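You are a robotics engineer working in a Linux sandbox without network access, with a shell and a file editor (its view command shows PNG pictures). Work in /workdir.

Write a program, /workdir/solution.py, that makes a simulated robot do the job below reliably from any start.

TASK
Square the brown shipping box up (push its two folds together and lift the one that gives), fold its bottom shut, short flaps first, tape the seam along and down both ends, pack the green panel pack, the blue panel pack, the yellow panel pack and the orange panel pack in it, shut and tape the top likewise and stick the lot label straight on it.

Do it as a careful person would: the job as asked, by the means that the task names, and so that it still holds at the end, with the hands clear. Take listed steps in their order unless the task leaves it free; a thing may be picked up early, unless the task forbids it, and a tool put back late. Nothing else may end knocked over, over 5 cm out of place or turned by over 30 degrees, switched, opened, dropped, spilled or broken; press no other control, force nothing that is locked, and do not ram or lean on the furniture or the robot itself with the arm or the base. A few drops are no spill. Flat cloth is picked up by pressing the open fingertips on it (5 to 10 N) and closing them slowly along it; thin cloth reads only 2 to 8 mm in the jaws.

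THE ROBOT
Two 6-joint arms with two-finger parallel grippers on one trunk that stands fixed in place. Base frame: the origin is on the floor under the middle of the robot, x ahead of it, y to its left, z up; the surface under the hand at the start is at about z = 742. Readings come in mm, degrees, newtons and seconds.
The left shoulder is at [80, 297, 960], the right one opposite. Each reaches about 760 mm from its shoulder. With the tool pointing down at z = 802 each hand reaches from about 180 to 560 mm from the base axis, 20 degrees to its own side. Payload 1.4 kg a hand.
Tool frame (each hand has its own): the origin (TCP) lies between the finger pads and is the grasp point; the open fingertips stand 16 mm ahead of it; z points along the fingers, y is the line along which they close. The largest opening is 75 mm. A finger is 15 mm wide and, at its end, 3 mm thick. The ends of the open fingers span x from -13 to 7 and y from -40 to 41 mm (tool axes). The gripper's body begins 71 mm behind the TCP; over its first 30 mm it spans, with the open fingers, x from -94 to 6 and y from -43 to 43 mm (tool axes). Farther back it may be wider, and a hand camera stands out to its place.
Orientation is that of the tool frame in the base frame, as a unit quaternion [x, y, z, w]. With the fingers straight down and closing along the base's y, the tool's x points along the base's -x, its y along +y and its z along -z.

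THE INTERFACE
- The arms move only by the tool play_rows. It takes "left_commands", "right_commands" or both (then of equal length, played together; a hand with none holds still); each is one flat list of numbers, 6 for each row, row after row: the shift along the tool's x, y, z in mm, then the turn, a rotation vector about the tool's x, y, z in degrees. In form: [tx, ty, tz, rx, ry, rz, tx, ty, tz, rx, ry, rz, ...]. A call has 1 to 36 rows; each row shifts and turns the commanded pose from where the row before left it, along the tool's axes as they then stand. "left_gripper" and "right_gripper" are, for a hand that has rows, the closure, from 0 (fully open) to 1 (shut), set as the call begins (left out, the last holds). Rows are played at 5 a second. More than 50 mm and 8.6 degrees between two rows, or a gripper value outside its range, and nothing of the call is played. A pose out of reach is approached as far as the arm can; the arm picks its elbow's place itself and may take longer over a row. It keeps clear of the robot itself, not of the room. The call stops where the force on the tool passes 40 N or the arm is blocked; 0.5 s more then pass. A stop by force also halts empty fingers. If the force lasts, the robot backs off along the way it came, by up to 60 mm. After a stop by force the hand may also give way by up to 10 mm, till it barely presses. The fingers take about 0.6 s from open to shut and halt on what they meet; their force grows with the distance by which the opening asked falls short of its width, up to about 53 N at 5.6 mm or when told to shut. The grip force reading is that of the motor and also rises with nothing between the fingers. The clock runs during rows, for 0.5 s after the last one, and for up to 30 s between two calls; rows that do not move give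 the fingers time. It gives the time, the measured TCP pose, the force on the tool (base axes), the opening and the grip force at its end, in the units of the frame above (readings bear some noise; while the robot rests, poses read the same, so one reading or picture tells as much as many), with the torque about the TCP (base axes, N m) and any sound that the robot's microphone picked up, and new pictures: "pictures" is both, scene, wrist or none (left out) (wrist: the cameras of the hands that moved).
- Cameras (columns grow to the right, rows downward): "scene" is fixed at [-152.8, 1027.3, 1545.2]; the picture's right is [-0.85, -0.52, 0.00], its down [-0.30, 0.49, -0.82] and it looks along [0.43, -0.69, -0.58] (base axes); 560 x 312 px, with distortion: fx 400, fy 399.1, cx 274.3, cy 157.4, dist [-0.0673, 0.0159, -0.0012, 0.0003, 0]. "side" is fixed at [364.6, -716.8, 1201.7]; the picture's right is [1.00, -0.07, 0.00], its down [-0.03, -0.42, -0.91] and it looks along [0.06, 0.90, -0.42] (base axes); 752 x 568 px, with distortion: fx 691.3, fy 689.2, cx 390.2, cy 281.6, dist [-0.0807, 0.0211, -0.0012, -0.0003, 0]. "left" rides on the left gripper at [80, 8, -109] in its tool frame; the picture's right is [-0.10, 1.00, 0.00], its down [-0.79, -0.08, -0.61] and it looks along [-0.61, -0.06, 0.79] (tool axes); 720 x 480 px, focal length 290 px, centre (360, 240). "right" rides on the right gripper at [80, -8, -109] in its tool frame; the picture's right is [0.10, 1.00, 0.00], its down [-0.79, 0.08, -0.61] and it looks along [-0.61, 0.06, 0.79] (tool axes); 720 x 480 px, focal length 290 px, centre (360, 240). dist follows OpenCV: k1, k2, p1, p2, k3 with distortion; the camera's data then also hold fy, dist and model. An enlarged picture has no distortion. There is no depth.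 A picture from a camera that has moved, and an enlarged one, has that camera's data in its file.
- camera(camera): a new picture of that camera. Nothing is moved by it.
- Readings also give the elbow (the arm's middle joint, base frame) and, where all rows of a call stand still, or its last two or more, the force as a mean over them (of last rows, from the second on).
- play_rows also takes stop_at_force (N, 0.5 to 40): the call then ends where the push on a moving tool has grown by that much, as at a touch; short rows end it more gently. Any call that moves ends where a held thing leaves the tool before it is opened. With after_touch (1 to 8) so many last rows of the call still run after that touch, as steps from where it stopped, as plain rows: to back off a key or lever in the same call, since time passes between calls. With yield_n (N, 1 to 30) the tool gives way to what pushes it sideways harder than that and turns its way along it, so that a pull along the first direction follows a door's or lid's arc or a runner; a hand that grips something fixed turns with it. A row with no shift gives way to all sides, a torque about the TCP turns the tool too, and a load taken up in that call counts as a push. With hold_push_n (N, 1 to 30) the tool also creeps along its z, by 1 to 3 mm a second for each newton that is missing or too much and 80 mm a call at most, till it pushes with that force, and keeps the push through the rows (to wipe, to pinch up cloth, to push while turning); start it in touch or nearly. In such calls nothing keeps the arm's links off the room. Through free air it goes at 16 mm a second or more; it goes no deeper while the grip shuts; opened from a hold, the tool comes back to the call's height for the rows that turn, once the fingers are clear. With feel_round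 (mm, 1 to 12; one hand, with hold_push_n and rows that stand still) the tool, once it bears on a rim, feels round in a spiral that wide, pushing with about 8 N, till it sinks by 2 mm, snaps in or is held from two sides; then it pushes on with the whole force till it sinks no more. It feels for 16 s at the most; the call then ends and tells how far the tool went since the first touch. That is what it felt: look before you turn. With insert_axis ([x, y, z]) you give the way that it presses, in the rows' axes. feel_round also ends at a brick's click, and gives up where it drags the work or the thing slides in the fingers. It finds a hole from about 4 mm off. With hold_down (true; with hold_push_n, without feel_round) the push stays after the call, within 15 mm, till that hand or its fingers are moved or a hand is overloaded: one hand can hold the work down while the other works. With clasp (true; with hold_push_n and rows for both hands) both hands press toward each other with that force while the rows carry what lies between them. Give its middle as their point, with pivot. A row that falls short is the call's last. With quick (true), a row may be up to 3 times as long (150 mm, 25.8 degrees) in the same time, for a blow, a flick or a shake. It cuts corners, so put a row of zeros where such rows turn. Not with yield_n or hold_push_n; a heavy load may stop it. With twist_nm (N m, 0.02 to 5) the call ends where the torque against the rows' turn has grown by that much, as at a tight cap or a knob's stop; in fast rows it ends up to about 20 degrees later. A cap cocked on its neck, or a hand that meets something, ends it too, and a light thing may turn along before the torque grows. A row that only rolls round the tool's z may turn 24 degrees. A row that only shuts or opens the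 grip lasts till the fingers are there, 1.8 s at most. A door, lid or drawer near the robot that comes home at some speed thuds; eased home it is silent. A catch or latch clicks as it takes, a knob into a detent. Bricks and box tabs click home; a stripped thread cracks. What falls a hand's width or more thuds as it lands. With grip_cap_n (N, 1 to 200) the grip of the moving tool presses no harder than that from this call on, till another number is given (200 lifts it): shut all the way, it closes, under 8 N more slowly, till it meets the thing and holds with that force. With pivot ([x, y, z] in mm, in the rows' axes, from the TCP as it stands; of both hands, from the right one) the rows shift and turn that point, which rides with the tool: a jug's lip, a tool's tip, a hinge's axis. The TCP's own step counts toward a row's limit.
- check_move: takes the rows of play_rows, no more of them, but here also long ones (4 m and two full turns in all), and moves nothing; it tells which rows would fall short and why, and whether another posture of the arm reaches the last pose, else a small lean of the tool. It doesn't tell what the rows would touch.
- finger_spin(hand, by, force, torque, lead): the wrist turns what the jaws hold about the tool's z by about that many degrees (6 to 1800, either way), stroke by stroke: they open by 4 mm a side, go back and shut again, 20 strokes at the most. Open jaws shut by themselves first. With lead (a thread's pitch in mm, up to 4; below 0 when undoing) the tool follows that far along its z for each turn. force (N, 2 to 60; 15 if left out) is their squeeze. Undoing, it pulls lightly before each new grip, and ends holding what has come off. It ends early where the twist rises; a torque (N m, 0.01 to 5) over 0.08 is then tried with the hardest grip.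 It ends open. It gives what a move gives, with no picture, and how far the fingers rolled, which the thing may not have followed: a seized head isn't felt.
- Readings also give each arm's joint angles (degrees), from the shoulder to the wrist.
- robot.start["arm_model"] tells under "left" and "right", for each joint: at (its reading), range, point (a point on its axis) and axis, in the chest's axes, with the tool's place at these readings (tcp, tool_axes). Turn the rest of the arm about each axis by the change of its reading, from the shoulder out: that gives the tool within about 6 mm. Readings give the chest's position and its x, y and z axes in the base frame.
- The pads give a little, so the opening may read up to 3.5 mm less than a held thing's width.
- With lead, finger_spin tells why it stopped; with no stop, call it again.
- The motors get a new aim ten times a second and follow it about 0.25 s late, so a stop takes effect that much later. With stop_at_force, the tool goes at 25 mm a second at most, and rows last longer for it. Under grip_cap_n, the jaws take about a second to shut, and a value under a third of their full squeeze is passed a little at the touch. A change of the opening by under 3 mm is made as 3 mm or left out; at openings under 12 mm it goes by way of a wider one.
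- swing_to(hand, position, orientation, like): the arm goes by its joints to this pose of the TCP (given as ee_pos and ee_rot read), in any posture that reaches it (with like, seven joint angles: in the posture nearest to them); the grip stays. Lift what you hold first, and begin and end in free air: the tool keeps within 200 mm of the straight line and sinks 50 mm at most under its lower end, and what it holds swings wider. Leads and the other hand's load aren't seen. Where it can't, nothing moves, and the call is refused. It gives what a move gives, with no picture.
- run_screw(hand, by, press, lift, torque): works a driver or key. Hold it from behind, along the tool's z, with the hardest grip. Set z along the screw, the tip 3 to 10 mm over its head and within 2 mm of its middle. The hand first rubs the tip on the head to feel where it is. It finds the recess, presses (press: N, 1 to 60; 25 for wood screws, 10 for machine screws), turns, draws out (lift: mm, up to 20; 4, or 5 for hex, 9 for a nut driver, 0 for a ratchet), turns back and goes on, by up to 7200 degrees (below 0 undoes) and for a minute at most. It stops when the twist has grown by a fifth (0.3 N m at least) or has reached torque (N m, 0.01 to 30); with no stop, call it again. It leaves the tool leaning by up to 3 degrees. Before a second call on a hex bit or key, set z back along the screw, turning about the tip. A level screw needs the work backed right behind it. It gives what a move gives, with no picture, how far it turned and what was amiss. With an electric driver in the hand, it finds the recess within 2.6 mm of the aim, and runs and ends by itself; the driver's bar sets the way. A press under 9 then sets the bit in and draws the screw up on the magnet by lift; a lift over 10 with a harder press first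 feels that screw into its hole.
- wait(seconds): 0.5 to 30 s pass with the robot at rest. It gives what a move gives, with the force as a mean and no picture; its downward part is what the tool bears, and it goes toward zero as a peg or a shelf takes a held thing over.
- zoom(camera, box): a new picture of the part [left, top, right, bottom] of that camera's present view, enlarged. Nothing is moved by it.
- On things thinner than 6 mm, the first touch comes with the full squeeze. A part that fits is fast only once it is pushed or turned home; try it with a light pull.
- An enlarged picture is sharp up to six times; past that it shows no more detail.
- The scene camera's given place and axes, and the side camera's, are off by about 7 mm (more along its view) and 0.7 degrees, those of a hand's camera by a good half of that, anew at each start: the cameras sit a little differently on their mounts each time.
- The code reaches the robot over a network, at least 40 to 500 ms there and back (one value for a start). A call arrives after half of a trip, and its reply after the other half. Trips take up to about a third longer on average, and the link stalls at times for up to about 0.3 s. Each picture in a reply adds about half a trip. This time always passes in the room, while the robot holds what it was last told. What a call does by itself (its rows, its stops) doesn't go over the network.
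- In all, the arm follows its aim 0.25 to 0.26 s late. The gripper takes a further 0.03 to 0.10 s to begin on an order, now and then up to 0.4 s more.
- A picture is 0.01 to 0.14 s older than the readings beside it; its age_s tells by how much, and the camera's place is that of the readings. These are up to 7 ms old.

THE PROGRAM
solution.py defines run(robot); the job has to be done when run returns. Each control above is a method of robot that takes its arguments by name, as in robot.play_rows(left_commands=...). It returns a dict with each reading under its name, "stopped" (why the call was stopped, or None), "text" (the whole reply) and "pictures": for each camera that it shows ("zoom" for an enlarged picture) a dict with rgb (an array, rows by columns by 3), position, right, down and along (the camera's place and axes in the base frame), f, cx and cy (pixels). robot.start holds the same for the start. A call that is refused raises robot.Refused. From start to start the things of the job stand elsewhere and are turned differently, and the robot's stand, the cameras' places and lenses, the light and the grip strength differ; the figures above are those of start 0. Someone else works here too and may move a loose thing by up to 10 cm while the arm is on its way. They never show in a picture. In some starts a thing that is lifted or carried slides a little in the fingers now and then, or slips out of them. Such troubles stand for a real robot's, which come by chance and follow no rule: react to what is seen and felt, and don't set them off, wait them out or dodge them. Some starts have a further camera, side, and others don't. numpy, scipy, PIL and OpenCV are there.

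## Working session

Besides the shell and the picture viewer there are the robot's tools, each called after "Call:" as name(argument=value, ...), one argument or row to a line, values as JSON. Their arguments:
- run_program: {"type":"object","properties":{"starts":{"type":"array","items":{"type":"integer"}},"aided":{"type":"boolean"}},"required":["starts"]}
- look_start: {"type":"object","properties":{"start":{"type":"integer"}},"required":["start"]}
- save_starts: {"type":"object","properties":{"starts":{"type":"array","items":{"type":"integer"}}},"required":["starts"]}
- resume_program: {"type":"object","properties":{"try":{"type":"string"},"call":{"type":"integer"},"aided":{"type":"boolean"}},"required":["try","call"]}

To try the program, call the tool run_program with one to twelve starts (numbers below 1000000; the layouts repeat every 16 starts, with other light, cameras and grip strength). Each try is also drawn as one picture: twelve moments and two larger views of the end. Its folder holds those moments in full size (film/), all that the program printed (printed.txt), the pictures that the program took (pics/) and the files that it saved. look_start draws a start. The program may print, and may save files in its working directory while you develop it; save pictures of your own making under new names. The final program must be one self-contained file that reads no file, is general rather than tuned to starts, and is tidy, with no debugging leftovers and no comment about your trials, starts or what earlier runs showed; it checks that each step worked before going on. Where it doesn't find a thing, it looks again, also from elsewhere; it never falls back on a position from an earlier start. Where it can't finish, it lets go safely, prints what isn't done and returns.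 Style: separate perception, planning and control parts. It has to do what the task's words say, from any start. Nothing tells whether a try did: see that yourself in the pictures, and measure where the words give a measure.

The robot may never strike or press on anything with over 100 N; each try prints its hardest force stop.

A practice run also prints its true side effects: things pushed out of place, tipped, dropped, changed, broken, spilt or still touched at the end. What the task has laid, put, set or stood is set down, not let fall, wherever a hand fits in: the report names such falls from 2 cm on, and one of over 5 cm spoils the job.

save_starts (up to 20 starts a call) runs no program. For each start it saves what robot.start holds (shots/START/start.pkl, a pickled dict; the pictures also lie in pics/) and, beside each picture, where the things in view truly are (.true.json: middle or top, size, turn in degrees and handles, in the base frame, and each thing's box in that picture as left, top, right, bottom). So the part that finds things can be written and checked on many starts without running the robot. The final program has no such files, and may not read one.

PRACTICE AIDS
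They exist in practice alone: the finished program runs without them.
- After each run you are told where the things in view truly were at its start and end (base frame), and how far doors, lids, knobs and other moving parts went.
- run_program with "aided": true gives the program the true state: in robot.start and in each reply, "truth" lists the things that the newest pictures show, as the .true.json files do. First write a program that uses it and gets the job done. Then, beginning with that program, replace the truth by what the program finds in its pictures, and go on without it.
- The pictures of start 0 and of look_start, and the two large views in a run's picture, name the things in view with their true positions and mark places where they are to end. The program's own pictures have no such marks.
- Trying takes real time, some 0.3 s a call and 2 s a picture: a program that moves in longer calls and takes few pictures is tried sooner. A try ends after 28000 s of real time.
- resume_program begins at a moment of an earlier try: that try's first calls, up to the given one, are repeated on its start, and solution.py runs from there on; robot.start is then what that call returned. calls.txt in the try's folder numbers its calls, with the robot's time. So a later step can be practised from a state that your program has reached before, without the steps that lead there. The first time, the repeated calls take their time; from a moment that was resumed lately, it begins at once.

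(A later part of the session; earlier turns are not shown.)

View /workdir/view/m.png

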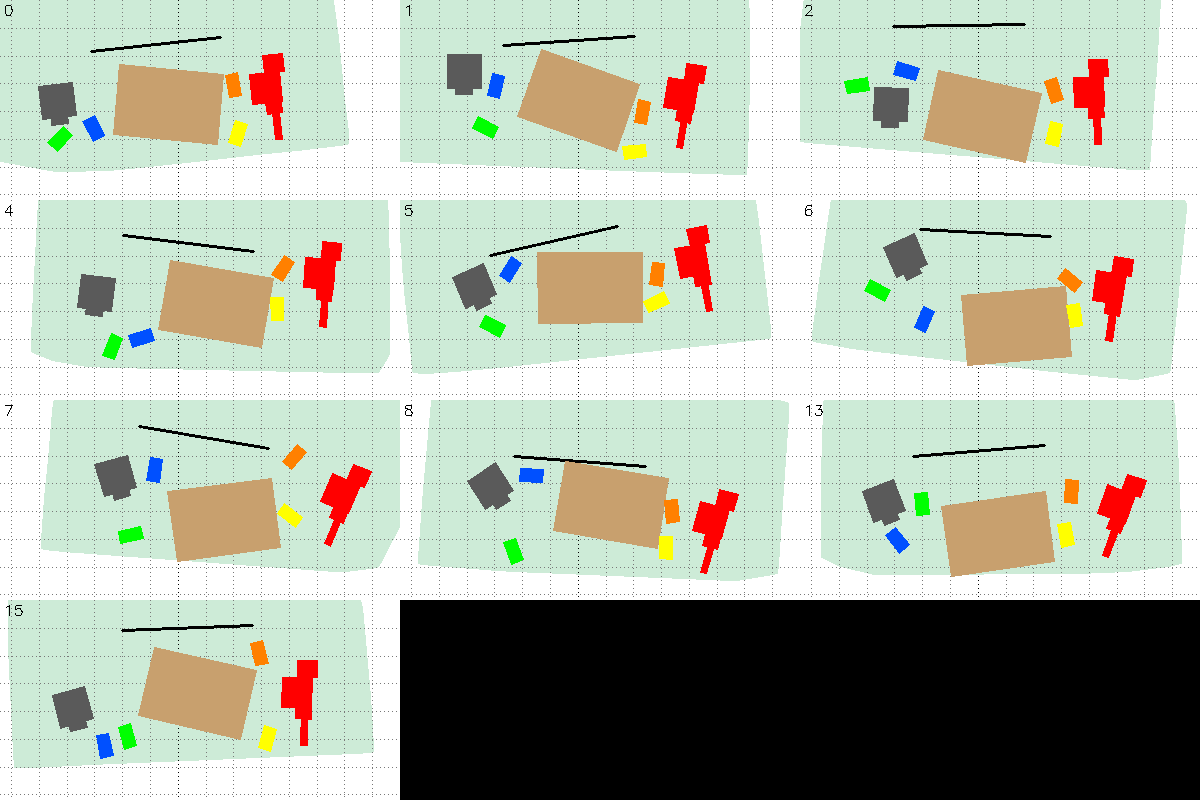

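```bash
cd /workdir; ls; wc -l src/*.py
```

```text
build.py
dev
old
pics
runs
shots
solution.py
src
start0
tools
view
   131 src/10_geometry.py
   105 src/20_arm.py
   119 src/25_things.py
    88 src/30_view.py
   192 src/40_calibration.py
   125 src/45_fitting.py
    76 src/47_scene.py
   246 src/55_strokes.py
   104 src/60_clearance.py
   249 src/65_planner.py
   175 src/70_control.py
   168 src/80_worker.py
   389 src/90_job.py
  2167 total
```

```bash
cd /workdir; cat src/90_job.py
```

```text
# ======================================================================================
# Control: the job
# ======================================================================================


class Job(Worker):
    """The steps of the job; each one looks before it acts and checks what it has done."""

    def __init__(self, robot):
        super().__init__(robot)
        self.spot = self.room = None
        self.packed = []

    def steps(self):
        return [('look the table over', self.survey), ('square the box up', self.square), ('stand it bottom up', self.stand_up),
                ('fold the bottom shut', self.fold_bottom), ('tape the bottom', self.tape), ('turn the box upright', self.flip),
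                *[('pack the %s panel pack' % colour, partial(self.pack, colour)) for colour in PACK_COLOURS],
                ('fold the top shut', self.fold_top), ('tape the top', self.tape), ('put the tape gun back', self.return_gun),
                ('stick the lot label on', self.label)]

    # ---- getting ready

    def calibrate(self):
        """Measures both arms' errors by viewing the still scene from many postures; gives the scene's points."""
        rig, postures = self.rig, np.array(CALIBRATION_POSTURES, float)
        for hand in sorted(HANDS, key=lambda hand: -SIDE[hand] * rig.tool(hand).p[1]):
            rig.arms[hand].errors[:] = 0
            rig.travel(hand, rig.arms[hand].forward(postures[0]), self.scene.blocks(), WIDEST)
        views = []
        for posture in postures:
            rig.sweep({hand: [posture] for hand in HANDS})
            views += rig.look(*HANDS)
        points, sound = calibrate_arms(rig.arms, views)
        if not sound:
            raise Setback('the arms could not be calibrated')
        return points

    def survey(self):
        self.scene.fixed = FURNITURE + [find_card(self.calibrate()), NOT_YET_SEEN[1]]
        views = self.look_around()
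        for name in self.scene:
            self.find(name, views)
        error = height_error(self.scene, views)
        for arm in self.rig.arms.values():
            arm.errors[8] -= error
        for view in views:
            view.place()
        for name in self.scene:
            self.note(name, views)
        self.scene.fixed, self.scene.table = self.scene.fixed[:-1], find_table(views)
        self.spot, self.room = self.plan.work_spot()

    def hand_for(self, colour):
        thing = self.scene[colour] if self.scene[colour].pose else self.find(colour)
        return 'left' if thing.pose.p[1] > 0 else 'right'

    def take_pack(self, hand, colour, tilts):
        self.take(hand, colour, lambda thing: need(*self.plan.pack_grip(thing, hand, tilts), 'grip the %s pack' % colour, -10),
                  PACK_OPENING, 12)

    def move_pack(self, colour, room):
        """Sets a pack down out of the way, where it is easy to pick up."""
        hand = next((hand for hand in HANDS if self.rig.loads[hand]), None) or self.hand_for(colour)
        origin = self.scene[colour].pose
        if not self.rig.loads[hand]:
            self.take_pack(hand, colour, (0, 12, 25, 40))
        load = self.rig.loads[hand]
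        grips = [load.grip, Pose(load.grip.p, axes(-EZ, load.grip.R[:, 0] * EX))]
        origin = origin or self.rig.tool(hand) @ load.grip.inv()
        self.set_down(hand, self.plan.parking(load.thing, origin, hand, grips, PACK_OPENING, room, range(0, 360, 45)), PACK_OPENING)

    def make_room(self, room):
        for name in self.plan.in_the_way(room):
            self.persist(self.turn_gun if name == 'tape gun' else partial(self.move_pack, name), np.vstack([room, self.room]))

    # ---- squaring the box up

    def square(self):
        """Opens the flat box and works its corners till they stay square."""
        box = self.see_box(sleeve(self.scene['box'].joints[0]))
        for may_drag in (True, True, False):
            goal, shift, room = self.plan.squaring_plan(box.pose, self.spot, may_drag and box.joints[0] < 10)
            self.make_room(room)
            if goal is box.pose:
                break
            self.perform([Motion(hand, dragging_path(box.pose, goal, hand)) for hand in HANDS], 7)
            box = self.see_box(pose=goal)
        self.raise_fold(*self.push_folds(box.pose, max(box.joints[0] - 13, 2)), shift)
        if self.see_box(sleeve(90), box.pose @ Pose(EX * shift)).joints[0] < 70:
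            raise Setback('the box has not opened')

    def push_folds(self, flat, angle):
        """Pushes the folds together, lifting the right one, till it gives; that takes a push right on its crease."""
        rig = self.rig
        over = {hand: step.pose.moved(EZ * 30) for hand, step in fold_pinch(flat, angle, 0, 12).items()}
        for hand in HANDS:
            self.go(hand, over[hand], 0)
        self.confirm_box()
        error = self.feel_height(flat) if angle < 3 else 0
        for aimed in (0, 1.5, -1.5, -3):
            def pinch(*how):
                left, right = fold_pinch(flat, *how).values()
                return {'left': [left], 'right': [right.moved(EZ * (error + aimed))]}

            def closing():
                return sum(rig.overshoot(hand) for hand in HANDS)
            rig.follow(pinch(angle, 0, 12), step=7)
            rig.settle('right', .7)
            for force in (1, 5):
                rig.follow(pinch(angle, force), step=4)
            slack = np.clip(closing(), -4, 8)
            for force in (8, 11, 14, 17, 20) if closing() < 18 or angle > 2 else ():
                rig.follow(pinch(angle + 28, force), step=4)
                if closing() - slack > -7:
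                    break
            if -7 < closing() - slack < 30 and rig.last['right'].push @ flat.R[:, 0] < -6:
                return flat @ Pose(EX * rig.overshoot('left')), angle + 28
            rig.follow(pinch(angle, 4), step=7)
            rig.follow({hand: [pinch(angle, 0)[hand][0], over[hand]] for hand in HANDS}, step=7)
            self.confirm_box()
        raise Setback('the folds do not give')

    def feel_height(self, flat):
        """How much higher than expected the right fingertip finds the flat box's top."""
        rig = self.rig
        top = [fold_lift(flat @ Pose((-165, 0, 4.5 + above)), 2, -EZ * force) for above, force in ((20, 0), (0, 0), (0, 4))]
        rig.move('right', top[0])
        rig.move('right', *top[1:], step=6, rest=1)
        error = np.clip(-rig.overshoot('right'), -6, 6)
        rig.move('right', top[0], fold_pinch(flat, 2, 0, 12)['right'].moved(EZ * 25))
        return error

    def raise_fold(self, flat, angle, shift):
        """Raises the right fold and bends the corners past square, so that they spring back to it."""
        strokes = squaring_strokes(flat, shift, min(angle, 80))
        for name, step in (('raise', 7), ('shift', 8), ('pass', 8), ('leave', 14), ('bend', 10), ('ease', 8)):
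            self.rig.follow(strokes[name], step=step, rest=4 * (name == 'bend'))

    def stand_up(self):
        tube = self.scene['box']
        motions, score = self.plan.both(self.plan.roll, tube.pose, self.spot, 'tape gun', *PACK_COLOURS)
        if score < 3:
            goal = facing_robot(tube.pose.p[0], np.clip(tube.pose.p[1], self.spot.p[1] - 20, self.spot.p[1] + 20))
            self.move_box(self.plan.align, goal, 'turn the sleeve')
            self.see_box(pose=goal)
        self.move_box(self.plan.roll, self.spot, 'stand the box up')
        self.see_box(standing_box(UPTURNED_RIM), at_height(self.spot, UPTURNED_RIM))

    def move_box(self, way, goal, what):
        motions = need(*self.plan.both(way, self.scene['box'].pose, goal, 'tape gun', *PACK_COLOURS), what, -6)
        self.make_room(np.vstack([self.plan.swept(motions), self.room]))
        self.perform(motions)

    def turn_box(self, yaw, tolerance):
        """Turns the standing box on the spot with a fingertip at each of two opposite corners."""
        for _ in range(ATTEMPTS):
            box = self.scene['box'].pose
            if abs(wrap(yaw - box.yaw)) < tolerance:
                return
            across = level((yaw + box.yaw) / 2 + 90)
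            goal = flat_pose(box.p + across * np.clip((self.spot.p - box.p) @ across, -15, 15), yaw)
            motions, score = self.plan.both(self.plan.spin, box, goal)
            if score < 8:
                motions, score = max((motions, score), self.plan.both(self.plan.spin, box, flat_pose(box.p, yaw), ends=True),
                                     key=lambda plan: plan[1])
            self.perform(need(motions, score, 'turn the box'))
            self.see_box(pose=goal)

    def flip(self):
        self.turn_box(facing_robot(*self.scene['box'].pose.p[:2]).yaw, 4)
        self.move_box(self.plan.flip, self.spot, 'turn the box over')
        self.see_box(standing_box(UPRIGHT_RIM), at_height(self.spot, UPRIGHT_RIM))

    # ---- folding flaps

    def crease(self, box, hands, start, top):
        """Bends short flaps far down into the box, so that they spring back to about level."""
        rig = self.rig
        rig.follow({hand: [short_flap(box, hand, a, force=np.clip((a - start) / 5, 0, 4.5) if start < 90 else 4.5)
                           for a in [*range(start, top, 10), top]] for hand in hands}, step=10, rest=3)
        rig.follow({hand: [short_flap(box, hand, a) for a in range(top - 10, 55, -10)]
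                    + [short_flap(box, hand, 55, 60), short_flap(box, hand, 10, 100)] for hand in hands}, step=14)

    def fold_long(self, box, hands, force, radius=58, aside=0):
        """Folds long flaps down; tells whether they got past the short ones."""
        rig = self.rig
        at = partial(long_flap, box, radius=radius, aside=aside)
        for hand in hands:
            self.go(hand, at(hand, -18), 0)
        rig.follow({hand: [at(hand, a, force=np.clip(a / 2, 0, force)) for a in range(-5, 41, 5)] for hand in hands}, step=8, rest=2)
        if min(rig.overshoot(hand) for hand in hands) < -12:
            rig.follow({hand: [at(hand, -18)] for hand in hands}, step=12)
            return False
        rig.follow({hand: [at(hand, a, force=force) for a in range(50, 91, 10)] for hand in hands}, step=8, rest=2)
        return True

    def let_flaps_go(self, box, aside=0):
        self.rig.follow({hand: [long_flap(box, hand, a, 58, max(0, a - 48) / 7, aside) for a in range(90, 29, -10)]
                         + [long_flap(box, hand, 30, 95, 0, 70)] for hand in HANDS}, step=10)
        if self.see_box(standing_box(box.p[2], 70, 48)).joints[3:].min() < 25:
            raise Setback('a long flap has not stayed folded')

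    def fold_bottom(self):
        start = -10
        for top in (164, 170, 176):
            box = self.scene['box'].pose
            for hand in HANDS:
                self.go(hand, short_flap(box, hand, -30, 55), 0)
            self.crease(box, HANDS, start, top)
            box, start = self.see_box(standing_box(UPTURNED_RIM, 85, 0)).pose, 60
            if self.fold_long(box, HANDS, 7):
                return self.let_flaps_go(box)
            self.see_box()
        raise Failure('the short flaps keep blocking the long ones')

    def fold_top(self):
        """The packs leave room to crease the right short flap only; the left one is held down till a long flap covers it."""
        rig, box = self.rig, self.see_box().pose
        at = {'left': partial(short_flap, box, 'left', aside=28), 'right': partial(short_flap, box, 'right')}
        for hand in HANDS:
            self.go(hand, at[hand](-30, 55), 0)
        rig.follow({hand: [at[hand](a, force=np.clip(a / 5, 0, 4.5)) for a in range(-10, 91, 10)] for hand in HANDS}, step=10)
        rig.move('left', at['left'](96, 40, 5, 19), at['left'](96, 40, 14, 19), step=8)
        self.crease(box, ['right'], 100, 164)
        rig.move('left', at['left'](96, 40, 0, 25), at['left'](96, 60, 0, 30), at['left'](96, 60, 19, 30), step=8)
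        if not self.fold_long(box, ['right'], 8.5, 58, 12):
            raise Setback('the near flap is blocked')
        rig.move('right', long_flap(box, 'right', 90, 28, 8, 12), long_flap(box, 'right', 90, 28, 19, 12), step=8)
        rig.move('left', at['left'](90, 60, 0, 30), at['left'](60, 80, 0, 30), at['left'](10, 110), step=12)
        if not self.fold_long(box, ['left'], 7.5, 55, 12):
            raise Setback('the far flap is blocked')
        self.let_flaps_go(box, 12)

    # ---- packing

    def pack(self, colour):
        rig = self.rig
        hand = next((hand for hand in HANDS if rig.loads[hand]), None) or self.hand_for(colour)
        if not rig.loads[hand]:
            if self.plan.pack_grip(self.scene[colour], hand, (0,))[1] < 0:
                self.move_pack(colour, self.room)
            self.take_pack(hand, colour, (0,))
        box = self.see_box().pose
        x, y, layer = PACK_SLOTS[len(self.packed)]
        slot = x, y, MAT_Z + 2 * BOARD + layer * self.packed[-2].bulk[0][0][2] if layer else MAT_Z + 2 * BOARD

        def way_in():
            load = self.check_load(hand)
            motions = (Motion(hand, packing_path(box, hand, load, slot, tilt), 46, load) for tilt in (15, 22, 30, 38))
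            return need(*self.plan.choose(motions, None), 'reach into the box').steps
        self.go(hand, way_in()[0])
        entry, between, low, standing = way_in()
        rig.move(hand, entry, between, step=12)
        rig.settle(hand)
        rig.move(hand, low, step=9)
        rig.move(hand, standing, step=4)
        thing = rig.loads[hand].thing
        if rig.tool(hand).p[2] - standing.pose.p[2] > 15:
            rig.move(hand, between, entry, step=12)
            raise Setback('the %s pack does not go down' % colour)
        self.release(hand, rig.opening(hand) + 9)
        rig.move(hand, between, entry, step=15)
        self.packed.append(self.scene.pop(thing.name))
        rig.look(hand)

    # ---- taping

    def gun_parking(self, near, room):
        return self.plan.parking(self.scene['tape gun'], near, 'right', [CARRY_GRIP, WORK_GRIP], GUN_OPENING, room, (76, 90, 104, -76, -90, -104))

    def turn_gun(self, room):
        """Lays the gun out of the way, turned so that the wrist can take it in its working grip."""
        if not self.rig.loads['right']:
            self.take('right', 'tape gun', lambda gun: CARRY_GRIP, GUN_OPENING, 200)
        self.set_down('right', self.gun_parking(self.rig.tool('right') @ CARRY_GRIP.inv(), room), GUN_OPENING)

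    def tape(self):
        rig, gun = self.rig, self.scene['tape gun']
        self.turn_box(TAPING_YAW, 7)
        if self.plan.gripping(gun, (gun if gun.pose else self.find('tape gun')).pose, 'right', WORK_GRIP, GUN_OPENING) < 5:
            self.persist(self.turn_gun, self.room)
        rest = gun.pose
        self.take('right', 'tape gun', lambda gun: WORK_GRIP, GUN_OPENING, 200)
        rig.shift('right', EZ * 90, step=15)
        box = self.see_box().pose
        self.lay_tape(box)
        self.set_down('right', rest, GUN_OPENING)
        self.find('box', self.watch_box((box.yaw - 10, box.yaw + 140)))

    def lay_tape(self, box):
        """Rolls tape up the right end, along the seam and down the left end, while the left hand holds the flaps and the box."""
        rig = self.rig
        steady = need(*self.plan.steadying(box, rig.loads['right']), 'hold the box for taping').steps
        self.go('left', seam_hold(box, 80), WIDEST)
        rig.move('left', seam_hold(box, 45), seam_hold(box, 30, 11), seam_hold(box, 0, 11), step=8, rest=2)
        rig.grip('left', 30)
        self.scene.put(standing_box(box.p[2], 90, 90, 10), box)
        self.go('right', taping_strokes(box, rig.loads['right'].grip)['ready'][0])
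        strokes = taping_strokes(box, self.check_load('right').grip)
        self.roll_on(strokes['up'])
        self.roll_on(strokes['over'])
        rig.move('left', seam_hold(box), seam_hold(box, 30), step=12)
        self.go('left', steady[0], 0)
        rig.move('left', *steady[1:], step=8)
        rig.move('right', *strokes['along'], step=8)
        self.roll_on(strokes['down'] + strokes['cut'])
        rig.move('left', *steady[1::-1], step=12)
        rig.travel('left', self.rest_pose('left'), self.scene.blocks())
        rig.move('right', *strokes['off'], step=14)

    def roll_on(self, stroke):
        """Presses the roller on where the stroke begins to press, and shifts the rest to where the surface is felt to be."""
        rig = self.rig
        pressed = next(k for k, step in enumerate(stroke) if step.push.any()) + 2
        rig.move('right', *stroke[:pressed], step=8)
        felt = unit(stroke[pressed].push) * np.clip(rig.overshoot('right'), -5, 15)
        rig.move('right', *[step.moved(felt) for step in stroke[pressed:]], step=8)

    def return_gun(self):
        gun = self.scene['tape gun']
        if gun.pose and not moved_much(gun.origin or gun.pose, gun.pose, 15, 8):
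            return
        if not self.rig.loads['right']:
            self.take('right', 'tape gun', lambda gun: CARRY_GRIP, GUN_OPENING, 200)
        if moved_much(gun.origin, self.set_down('right', gun.origin, GUN_OPENING).pose, 25, 12):
            raise Setback('the tape gun does not lie where it lay')

    # ---- labelling

    def label(self):
        rig, box = self.rig, self.see_box().pose
        label = self.scene['lot label']
        bearing = heading(outward('left', label.pose.p))
        self.go('left', self.plan.viewpoint('left', label.pose.p, bearing, self.plan.space(), 230, 62), WIDEST)
        label = self.find('lot label', rig.look('left'))
        grip, place = self.plan.labelling(label, box)
        self.peel_label(label, grip)
        self.stick_label(grip, place)
        self.see_box()

    def peel_label(self, label, grip):
        rig, pinch = self.rig, label.pose @ grip
        self.go('left', pinch @ Pose(-EZ * 40), 22)
        rig.settle('left')
        rig.move('left', pinch, step=8)
        rig.settle('left')
        rig.grip('left', 0)
        rig.move('left', *[pinch.moved(label.pose.R @ way) for way in ((0, -15, 10), (0, -25, 35))], step=5)
        rig.shift('left', EZ * 35, step=10)
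        rig.loads['left'] = Load(label, grip)

    def stick_label(self, grip, place):
        rig, laid = self.rig, place @ grip
        self.go('left', laid.moved(EZ * 60))
        rig.move('left', laid.moved(EZ * 36), step=8)
        rig.settle('left')
        rig.look('right')
        rig.move('left', laid.moved(EZ * 4), step=4)
        top, space = Space(self.scene['box'].blocks()), self.plan.space('box', spheres=rig.spheres('left'))

        def dab(R, x, y):
            return [touch(place @ (x, y, 0), -EZ, R, *press) for press in ((0, 20), (0, 0), (7, 0), (7, 0), (0, 0), (0, 12))]
        R = need(*best(attitudes(-place.R[:, 1], (20, 35, 50)),
                       lambda R, floor: self.plan.rate(Motion('right', dab(R, 0, 25)[:3]), floor, space, [top] * 3)), 'press the label on')
        self.go('right', dab(R, 0, 25)[0], 0)
        rig.move('right', *dab(R, 0, 25)[1:4], step=8)
        rig.loads['left'] = None
        rig.grip('left', 8)
        back = -unit(laid.R[:, 2] * (1, 1, 0))
        rig.move('left', laid.moved(back * 15 + EZ * 4), step=4)
        rig.move('left', laid.moved(back * 45 + EZ * 4), laid.moved(back * 60 + EZ * 40), step=10)
        self.go('left', self.rest_pose('left'))
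        rig.move('right', *dab(R, 0, 25)[4:], *[step for x, y in ((0, 0), (0, -30)) for step in dab(R, x, y)], step=8)

    def finish(self):
        for hand in HANDS:
            self.go(hand, self.rest_pose(hand))


def run(robot):
    job = Job(robot)
    steps = job.steps()
    try:
        while steps:
            job.persist(steps[0][1])
            steps.pop(0)
    except (Failure, robot.Refused) as failure:
        print('Stopped because %s. Not done: %s.' % (failure, '; '.join(name for name, _ in steps)))
    job.finish()
```

```bash
cd /workdir; cat src/70_control.py src/80_worker.py
```

```text
# ======================================================================================
# Control: moving the hands
# ======================================================================================

ROWS_PER_CALL = 36


class Rig:
    """Moves the hands by their true poses and keeps the latest readings."""

    def __init__(self, robot):
        self.robot, self.reading = robot, robot.start
        self.arms = {hand: Arm(hand) for hand in HANDS}
        self.aim = {hand: self.read_pose(hand) for hand in HANDS}
        self.last = dict.fromkeys(HANDS)
        self.loads = dict.fromkeys(HANDS)
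        self.unsure = dict.fromkeys(HANDS, False)

    def read_pose(self, hand):
        return Pose(self.reading[hand + '_ee_pos'], Rotation.from_quat(self.reading[hand + '_ee_rot']).as_matrix())

    def angles(self, hand):
        return np.array(self.reading[hand + '_joint angles'])[[0, 1, 3, 4, 5, 6]]

    def asked(self, hand):
        return self.arms[hand].inverse(self.aim[hand])[0]

    def opening(self, hand):
        return self.reading[hand + '_width']

    def force(self, hand):
        return np.array(self.reading.get(hand + '_mean force') or self.reading[hand + '_force'])

    def torques(self, hand):
        """Outside torques on the joints, from how far the motors trail their command."""
        return np.clip((self.angles(hand) - self.asked(hand)) / JOINT_GIVE, -3, 3)

    def tool(self, hand):
        """Where the tool truly is."""
        return self.arms[hand].correction(self.angles(hand), self.torques(hand)) @ self.read_pose(hand)

    def weight(self, hand):
        return Step(None).forces(self.loads[hand])

    def target(self, hand):
        """The true pose that the present command stands for."""
        return self.last[hand].pose if self.last[hand] else self.arms[hand].pose_at(self.asked(hand), self.weight(hand))

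    def angles_for(self, hand, goal):
        step = as_step(goal)
        return self.arms[hand].angles_for(step.pose, step.forces(self.loads[hand]))

    def look(self, *hands):
        """New pictures from these hands' cameras, once they have come to rest."""
        self.play({hand: [self.aim[hand]] for hand in hands}, pictures='wrist')
        return [View(self.reading['pictures'][hand], self.arms[hand], self.angles(hand), self.opening(hand), self.torques(hand),
                     Body(self.arms[OTHER[hand]], self.opening(OTHER[hand])).spheres(self.angles(OTHER[hand]))) for hand in hands]

    def play(self, commands, openings=None, **options):
        """Plays commanded poses, one a row; tells whether a touch that was asked for ended them."""
        count = max(map(len, commands.values()))
        commands = {hand: poses + poses[-1:] * (count - len(poses)) for hand, poses in commands.items()}
        for first in range(0, count, ROWS_PER_CALL):
            parts = {hand: [self.aim[hand]] + poses[first:first + ROWS_PER_CALL] for hand, poses in commands.items()}
            arguments = {hand + '_gripper': 1 - float(mm) / WIDEST for hand, mm in (openings or {}).items() if mm is not None}
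            for hand, poses in parts.items():
                steps = [a.inv() @ b for a, b in zip(poses, poses[1:])]
                arguments[hand + '_commands'] = [float(x) for step in steps for x in (*step.p, *to_rotvec(step.R))]
            self.reading = self.robot.play_rows(**arguments, **options)
            self.aim.update({hand: poses[-1] for hand, poses in parts.items()})
            short = [hand for hand in parts if self.reading['stopped'] or hand + ' hand out of reach' in self.reading['text']]
            for hand in short:
                self.aim[hand], self.last[hand], self.unsure[hand] = self.aim_after_stop(hand, parts[hand]), None, True
            if short and self.reading['stopped'] and 'stop_at_force' in options:
                return True
            if short:
                raise Setback('a move was ' + (self.reading['stopped'] or 'out of reach').split(';')[0])
        return False

    def aim_after_stop(self, hand, poses):
        """A touch leaves the command on the rows' line, as far along as the tool got; other stops leave it at the tool."""
        if not self.reading['stopped']:
            arm, q = self.arms[hand], self.angles(hand)
            return arm.forward(q - JOINT_GIVE * arm.torques(q, self.weight(hand)))
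        if 'now the measured one' in self.reading['stopped']:
            return self.read_pose(hand)
        named = re.search(r'row (\d+)', self.reading['stopped'])
        last = min(int(named.group(1)), len(poses) - 1) if named else len(poses) - 1
        first = max(last - 3, 0) if named else 0
        line = [poses[i].blend(poses[i + 1], part) for i in range(first, last) for part in np.linspace(0, 1, 11)]
        now = self.read_pose(hand)
        return min(line[::-1] or poses[:1], key=lambda pose: np.hypot(*(pose.gap(now) * vec(1, 3))))

    def resync(self, hand):
        """In free air: makes the robot's commanded pose the known one again."""
        aim = self.aim[hand]
        self.reading = self.robot.swing_to(hand=hand, position=aim.p.tolist(), orientation=Rotation.from_matrix(aim.R).as_quat().tolist(),
                                           like=list(self.reading[hand + '_joint angles']))
        self.unsure[hand] = False

    def follow(self, paths, openings=None, step=30, spin=6, rest=0, **options):
        """Leads the hands through their waypoints together, `step` mm and `spin` degrees a row at most."""
        at = {hand: self.last[hand] or Step(self.target(hand)) for hand in paths}
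        drift = {hand: self.asked(hand) - self.angles_for(hand, at[hand])[0] for hand in paths}
        commands = {hand: [] for hand in paths}
        for i in range(max(map(len, paths.values()))):
            to = {hand: as_step(path[min(i, len(path) - 1)]) for hand, path in paths.items()}
            count = 1
            for hand in paths:
                now, then = (commands[hand] or [self.aim[hand]])[-1], self.arms[hand].forward(self.angles_for(hand, to[hand])[0])
                count = max(count, int(np.ceil(np.max(now.gap(then) / vec(step, spin)))))
            for hand in paths:
                for part in np.arange(1, count + 1) / count:
                    q = self.angles_for(hand, at[hand].blend(to[hand], part))[0] + drift[hand] * (1 - part) * (i == 0)
                    commands[hand].append(self.arms[hand].forward(q))
            at = to
        self.last.update(at)
        return self.play({hand: poses + poses[-1:] * rest for hand, poses in commands.items()}, openings, **options)

    def move(self, hand, *waypoints, **options):
        return self.follow({hand: waypoints}, **options)

    def shift(self, hand, by, **options):
        return self.move(hand, self.target(hand).moved(by), **options)

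    def grip(self, hand, opening, rows=3, **options):
        self.play({hand: [self.aim[hand]] * rows}, {hand: opening}, **options)

    def overshoot(self, hand):
        """How far the pressing point of the tool lies beyond its intended place, along its push."""
        step = self.last[hand]
        return (self.tool(hand) @ step.at - step.pose @ step.at) @ unit(step.push)

    def sweep(self, routes, openings=None, pace=1.0):
        """Leads the arms by their joints through lists of joint angles."""
        commands = {}
        for hand, route in routes.items():
            if self.unsure[hand]:
                self.resync(hand)
            arm = self.arms[hand]
            commands[hand], at, self.last[hand] = [], self.asked(hand), None
            for q in route:
                probe = [arm.forward(at + (q - at) * part) for part in np.linspace(0, 1, 21)]
                count = int(np.ceil(max(1, 20 * np.max([a.gap(b) / vec(42, 8) / pace for a, b in zip(probe, probe[1:])]))))
                commands[hand] += [arm.forward(at + (q - at) * (k + 1) / count) for k in range(count)]
                commands[hand] += commands[hand][-1:] * (q is not route[-1])
                at = q
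        self.play(commands, openings)

    def body(self, hand, opening=0):
        return Body(self.arms[hand], max(self.opening(hand), opening), self.loads[hand] and self.loads[hand].spheres)

    def spheres(self, hand):
        return self.body(hand).spheres(self.angles(hand))

    def travel(self, hand, goal, blocks, opening=None):
        """Takes a hand through free air to a pose, clear of the blocks and of the other arm."""
        arm, pose = self.arms[hand], as_step(goal).pose
        route = find_route(self.body(hand, opening or 0), Space(blocks, self.spheres(OTHER[hand])),
                           arm.angles_for(self.target(hand))[0], arm.angles_for(pose)[0])
        route = [q - JOINT_GIVE * arm.torques(q, self.weight(hand)) for q in route[:-1]] + [self.angles_for(hand, pose)[0]]
        self.sweep({hand: route}, {hand: opening}, .7 if self.loads[hand] else 1)
        if self.tool(hand).gap(pose)[0] > 25:
            raise Setback('something holds the %s arm back' % hand)

    def settle(self, hand, tolerance=1.0):
        """Nudges a resting hand until it is truly where it was sent."""
        goal = self.target(hand)
        for _ in range(2):
            tool, target = self.tool(hand), self.target(hand)
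            if not tolerance < np.max(tool.gap(goal) / vec(1, .7)) < 10:
                break
            self.move(hand, Pose(target.p + goal.p - tool.p, goal.R @ tool.R.T @ target.R))


# ======================================================================================
# Control: looking, picking up and setting down
# ======================================================================================

ATTEMPTS = 3


def moved_much(before, after, distance=10, angle=6):
    return (before.gap(after) > vec(distance, angle)).any()


class Worker:
    """The robot's basic skills."""

    def __init__(self, robot):
        self.rig, self.scene = Rig(robot), Scene()
        self.plan = Planner(self.rig.arms, self.scene)

    def persist(self, action, *arguments):
        """Does something, backing off and starting anew after each setback."""
        for attempt in range(ATTEMPTS, 0, -1):
            try:
                return action(*arguments)
            except Setback as setback:
                if attempt == 1:
                    raise
                print('Trying again: %s.' % setback)
                self.back_off()

    def back_off(self):
        """Takes the hands off whatever they touch, and forgets what has slipped out of them."""
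        rig = self.rig
        for hand in HANDS:
            if rig.loads[hand] and rig.loads[hand].thing.weight and rig.opening(hand) < 12:
                rig.loads[hand] = None
        paths = {}
        for hand in HANDS:
            tool = rig.tool(hand)
            ways = [tool.moved(EZ * up - tool.R[:, 2] * back) for up, back in ((15, 35), (35, 10), (0, 35), (0, 15), (0, 0))]
            motions = [Motion(hand, [way], rig.opening(hand), rig.loads[hand]) for way in ways]
            paths[hand] = [tool] + self.plan.choose(motions, self.plan.space(spheres=rig.spheres(OTHER[hand])))[0].steps
        rig.follow(paths, step=10)

    def go(self, hand, goal, opening=None, *without):
        """Takes a hand to a pose; the other hand first makes way if it has to."""
        rig, other = self.rig, OTHER[hand]
        there = self.plan.swept([Motion(hand, [goal], WIDEST, rig.loads[hand])])
        pressing = rig.last[other] and rig.last[other].push.any()
        if not pressing and not rig.loads[other] and apart(there, rig.spheres(other)) < 5:
            rig.travel(other, self.rest_pose(other), self.scene.blocks())
        rig.travel(hand, goal, self.scene.blocks(*without), opening)

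    def rest_pose(self, hand):
        return self.rig.arms[hand].forward(vec(*SURVEY_POSTURES[0]))

    def perform(self, motions, step=10):
        """Brings both hands to the box and leads them through their motions together."""
        for motion in motions:
            self.go(motion.hand, motion.steps[0], motion.opening)
        self.confirm_box()
        self.rig.follow({motion.hand: motion.steps[1:] for motion in motions}, step=step)

    # ---- looking

    def look_around(self, aside=0):
        """Views of the whole table from both hands."""
        rig, views = self.rig, []
        for posture in np.array(SURVEY_POSTURES, float) - (aside, 0, 0, 0, 0, aside):
            for hand in HANDS:
                pose = rig.arms[hand].forward(posture)
                space = self.plan.space(spheres=rig.spheres(OTHER[hand]))
                if not rig.loads[hand] and self.plan.rate(Motion(hand, [pose], WIDEST), space=space) > -30 \
                        and space.clearance(rig.body(hand, WIDEST), posture) > 10:
                    rig.travel(hand, rig.arms[hand].pose_at(posture), self.scene.blocks(), WIDEST)
                    views += rig.look(hand)
        return views

    def note(self, name, views):
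        """Updates a thing's place from these views; gives the thing if they show it."""
        found = recognise(self.scene[name], views) if views else None
        if not found:
            return None
        thing, sighting = found
        thing.joints = sighting.joints
        return self.scene.put(thing, at_height(sighting.pose, thing.z))

    def find(self, name, views=()):
        """Finds a thing in these views, or else by looking around from several places."""
        thing = self.note(name, views) or self.note(name, self.look_around()) or self.note(name, self.look_around(25))
        if not thing:
            raise Failure('the %s is not to be seen' % name)
        return thing

    def watch_box(self, bearings=(-60, 60)):
        """Views of the box from each free hand."""
        middle = self.scene['box'].blocks()[0].pose.p
        hands = [hand for hand in HANDS if not self.rig.loads[hand]]
        for hand in hands:
            space = self.plan.space(spheres=self.rig.spheres(OTHER[hand]))
            self.go(hand, self.plan.viewpoint(hand, middle, bearings[HANDS.index(hand)], space), WIDEST)
        return self.rig.look(*hands)

    def see_box(self, form=None, pose=None):
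        """Looks at the box, which is expected to have this form and pose."""
        self.scene.put(form or self.scene['box'], pose or self.scene['box'].pose)
        return self.find('box', self.watch_box())

    def confirm_box(self, *hands):
        """A last look from where the hands are, to make sure that the box still stands where they expect it."""
        box = self.scene['box']
        sighting = fit_shape(box.shape, self.rig.look(*hands or HANDS), box.pose)
        if sighting.share < .5 or sighting.sound() and moved_much(box.pose, sighting.pose, 12):
            raise Setback('the box has moved')

    # ---- picking up and setting down

    def take(self, hand, name, choose_grip, opening, force):
        """Grips a thing where a last look from above finds it, and lifts it."""
        rig = self.rig
        thing = self.scene[name] if self.scene[name].pose else self.find(name)
        for _ in range(ATTEMPTS + 1):
            grip, expected = choose_grip(thing), thing.pose
            above = [(expected @ grip).moved(EZ * height) for height in (HOVER, 55)]
            above = self.plan.choose([Motion(hand, [pose]) for pose in above], None)[0].steps[0].pose
            self.go(hand, above, opening)
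            thing = self.find(name, rig.look(hand))
            if not moved_much(expected, thing.pose) and not moved_much(above, rig.target(hand)):
                break
        else:
            raise Setback('the %s does not stay put' % name)
        tool = thing.pose @ grip
        rig.move(hand, tool.moved(EZ * 40), tool, step=12)
        rig.settle(hand)
        rig.grip(hand, 0, 5, grip_cap_n=force)
        if abs(rig.opening(hand) - thing.bulk[0][0][1] + 1) > 6 or rig.tool(hand).gap(tool)[0] > 10:
            rig.grip(hand, opening, grip_cap_n=200)
            rig.move(hand, above)
            raise Setback('the grip on the %s missed' % name)
        rig.loads[hand], thing.pose, thing.origin = Load(thing, grip), None, thing.origin or thing.pose
        rig.move(hand, tool.moved(EZ * 55), step=9)

    def check_load(self, hand):
        """Sees how the held thing lies between the fingers."""
        rig, load = self.rig, self.rig.loads[hand]
        view, = rig.look(hand)
        sighting = fit_shape(load.thing.shape, [view], view.tool @ load.grip.inv(), IN_FINGERS)
        if sighting.sound():
            rig.loads[hand] = Load(load.thing, sighting.pose.inv() @ view.tool)
        return rig.loads[hand]

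    def release(self, hand, opening):
        self.rig.last[hand], self.rig.loads[hand] = Step(self.rig.target(hand)), None
        self.rig.shift(hand, 0 * EZ)
        self.rig.grip(hand, opening, grip_cap_n=200)

    def set_down(self, hand, place, opening):
        """Sets the held thing down on the table, and sees that it lies there."""
        rig, thing = self.rig, self.rig.loads[hand].thing
        self.go(hand, (place @ rig.loads[hand].grip).moved(EZ * 55))
        tool = place @ self.check_load(hand).grip
        rig.move(hand, tool.moved(EZ * 40), tool.moved(EZ * 8), step=10)
        rig.move(hand, tool.moved(-EZ), step=4)
        self.release(hand, opening)
        self.scene.put(thing, place)
        rig.move(hand, tool.moved(EZ * 55), step=15)
        return self.find(thing.name, rig.look(hand))
```

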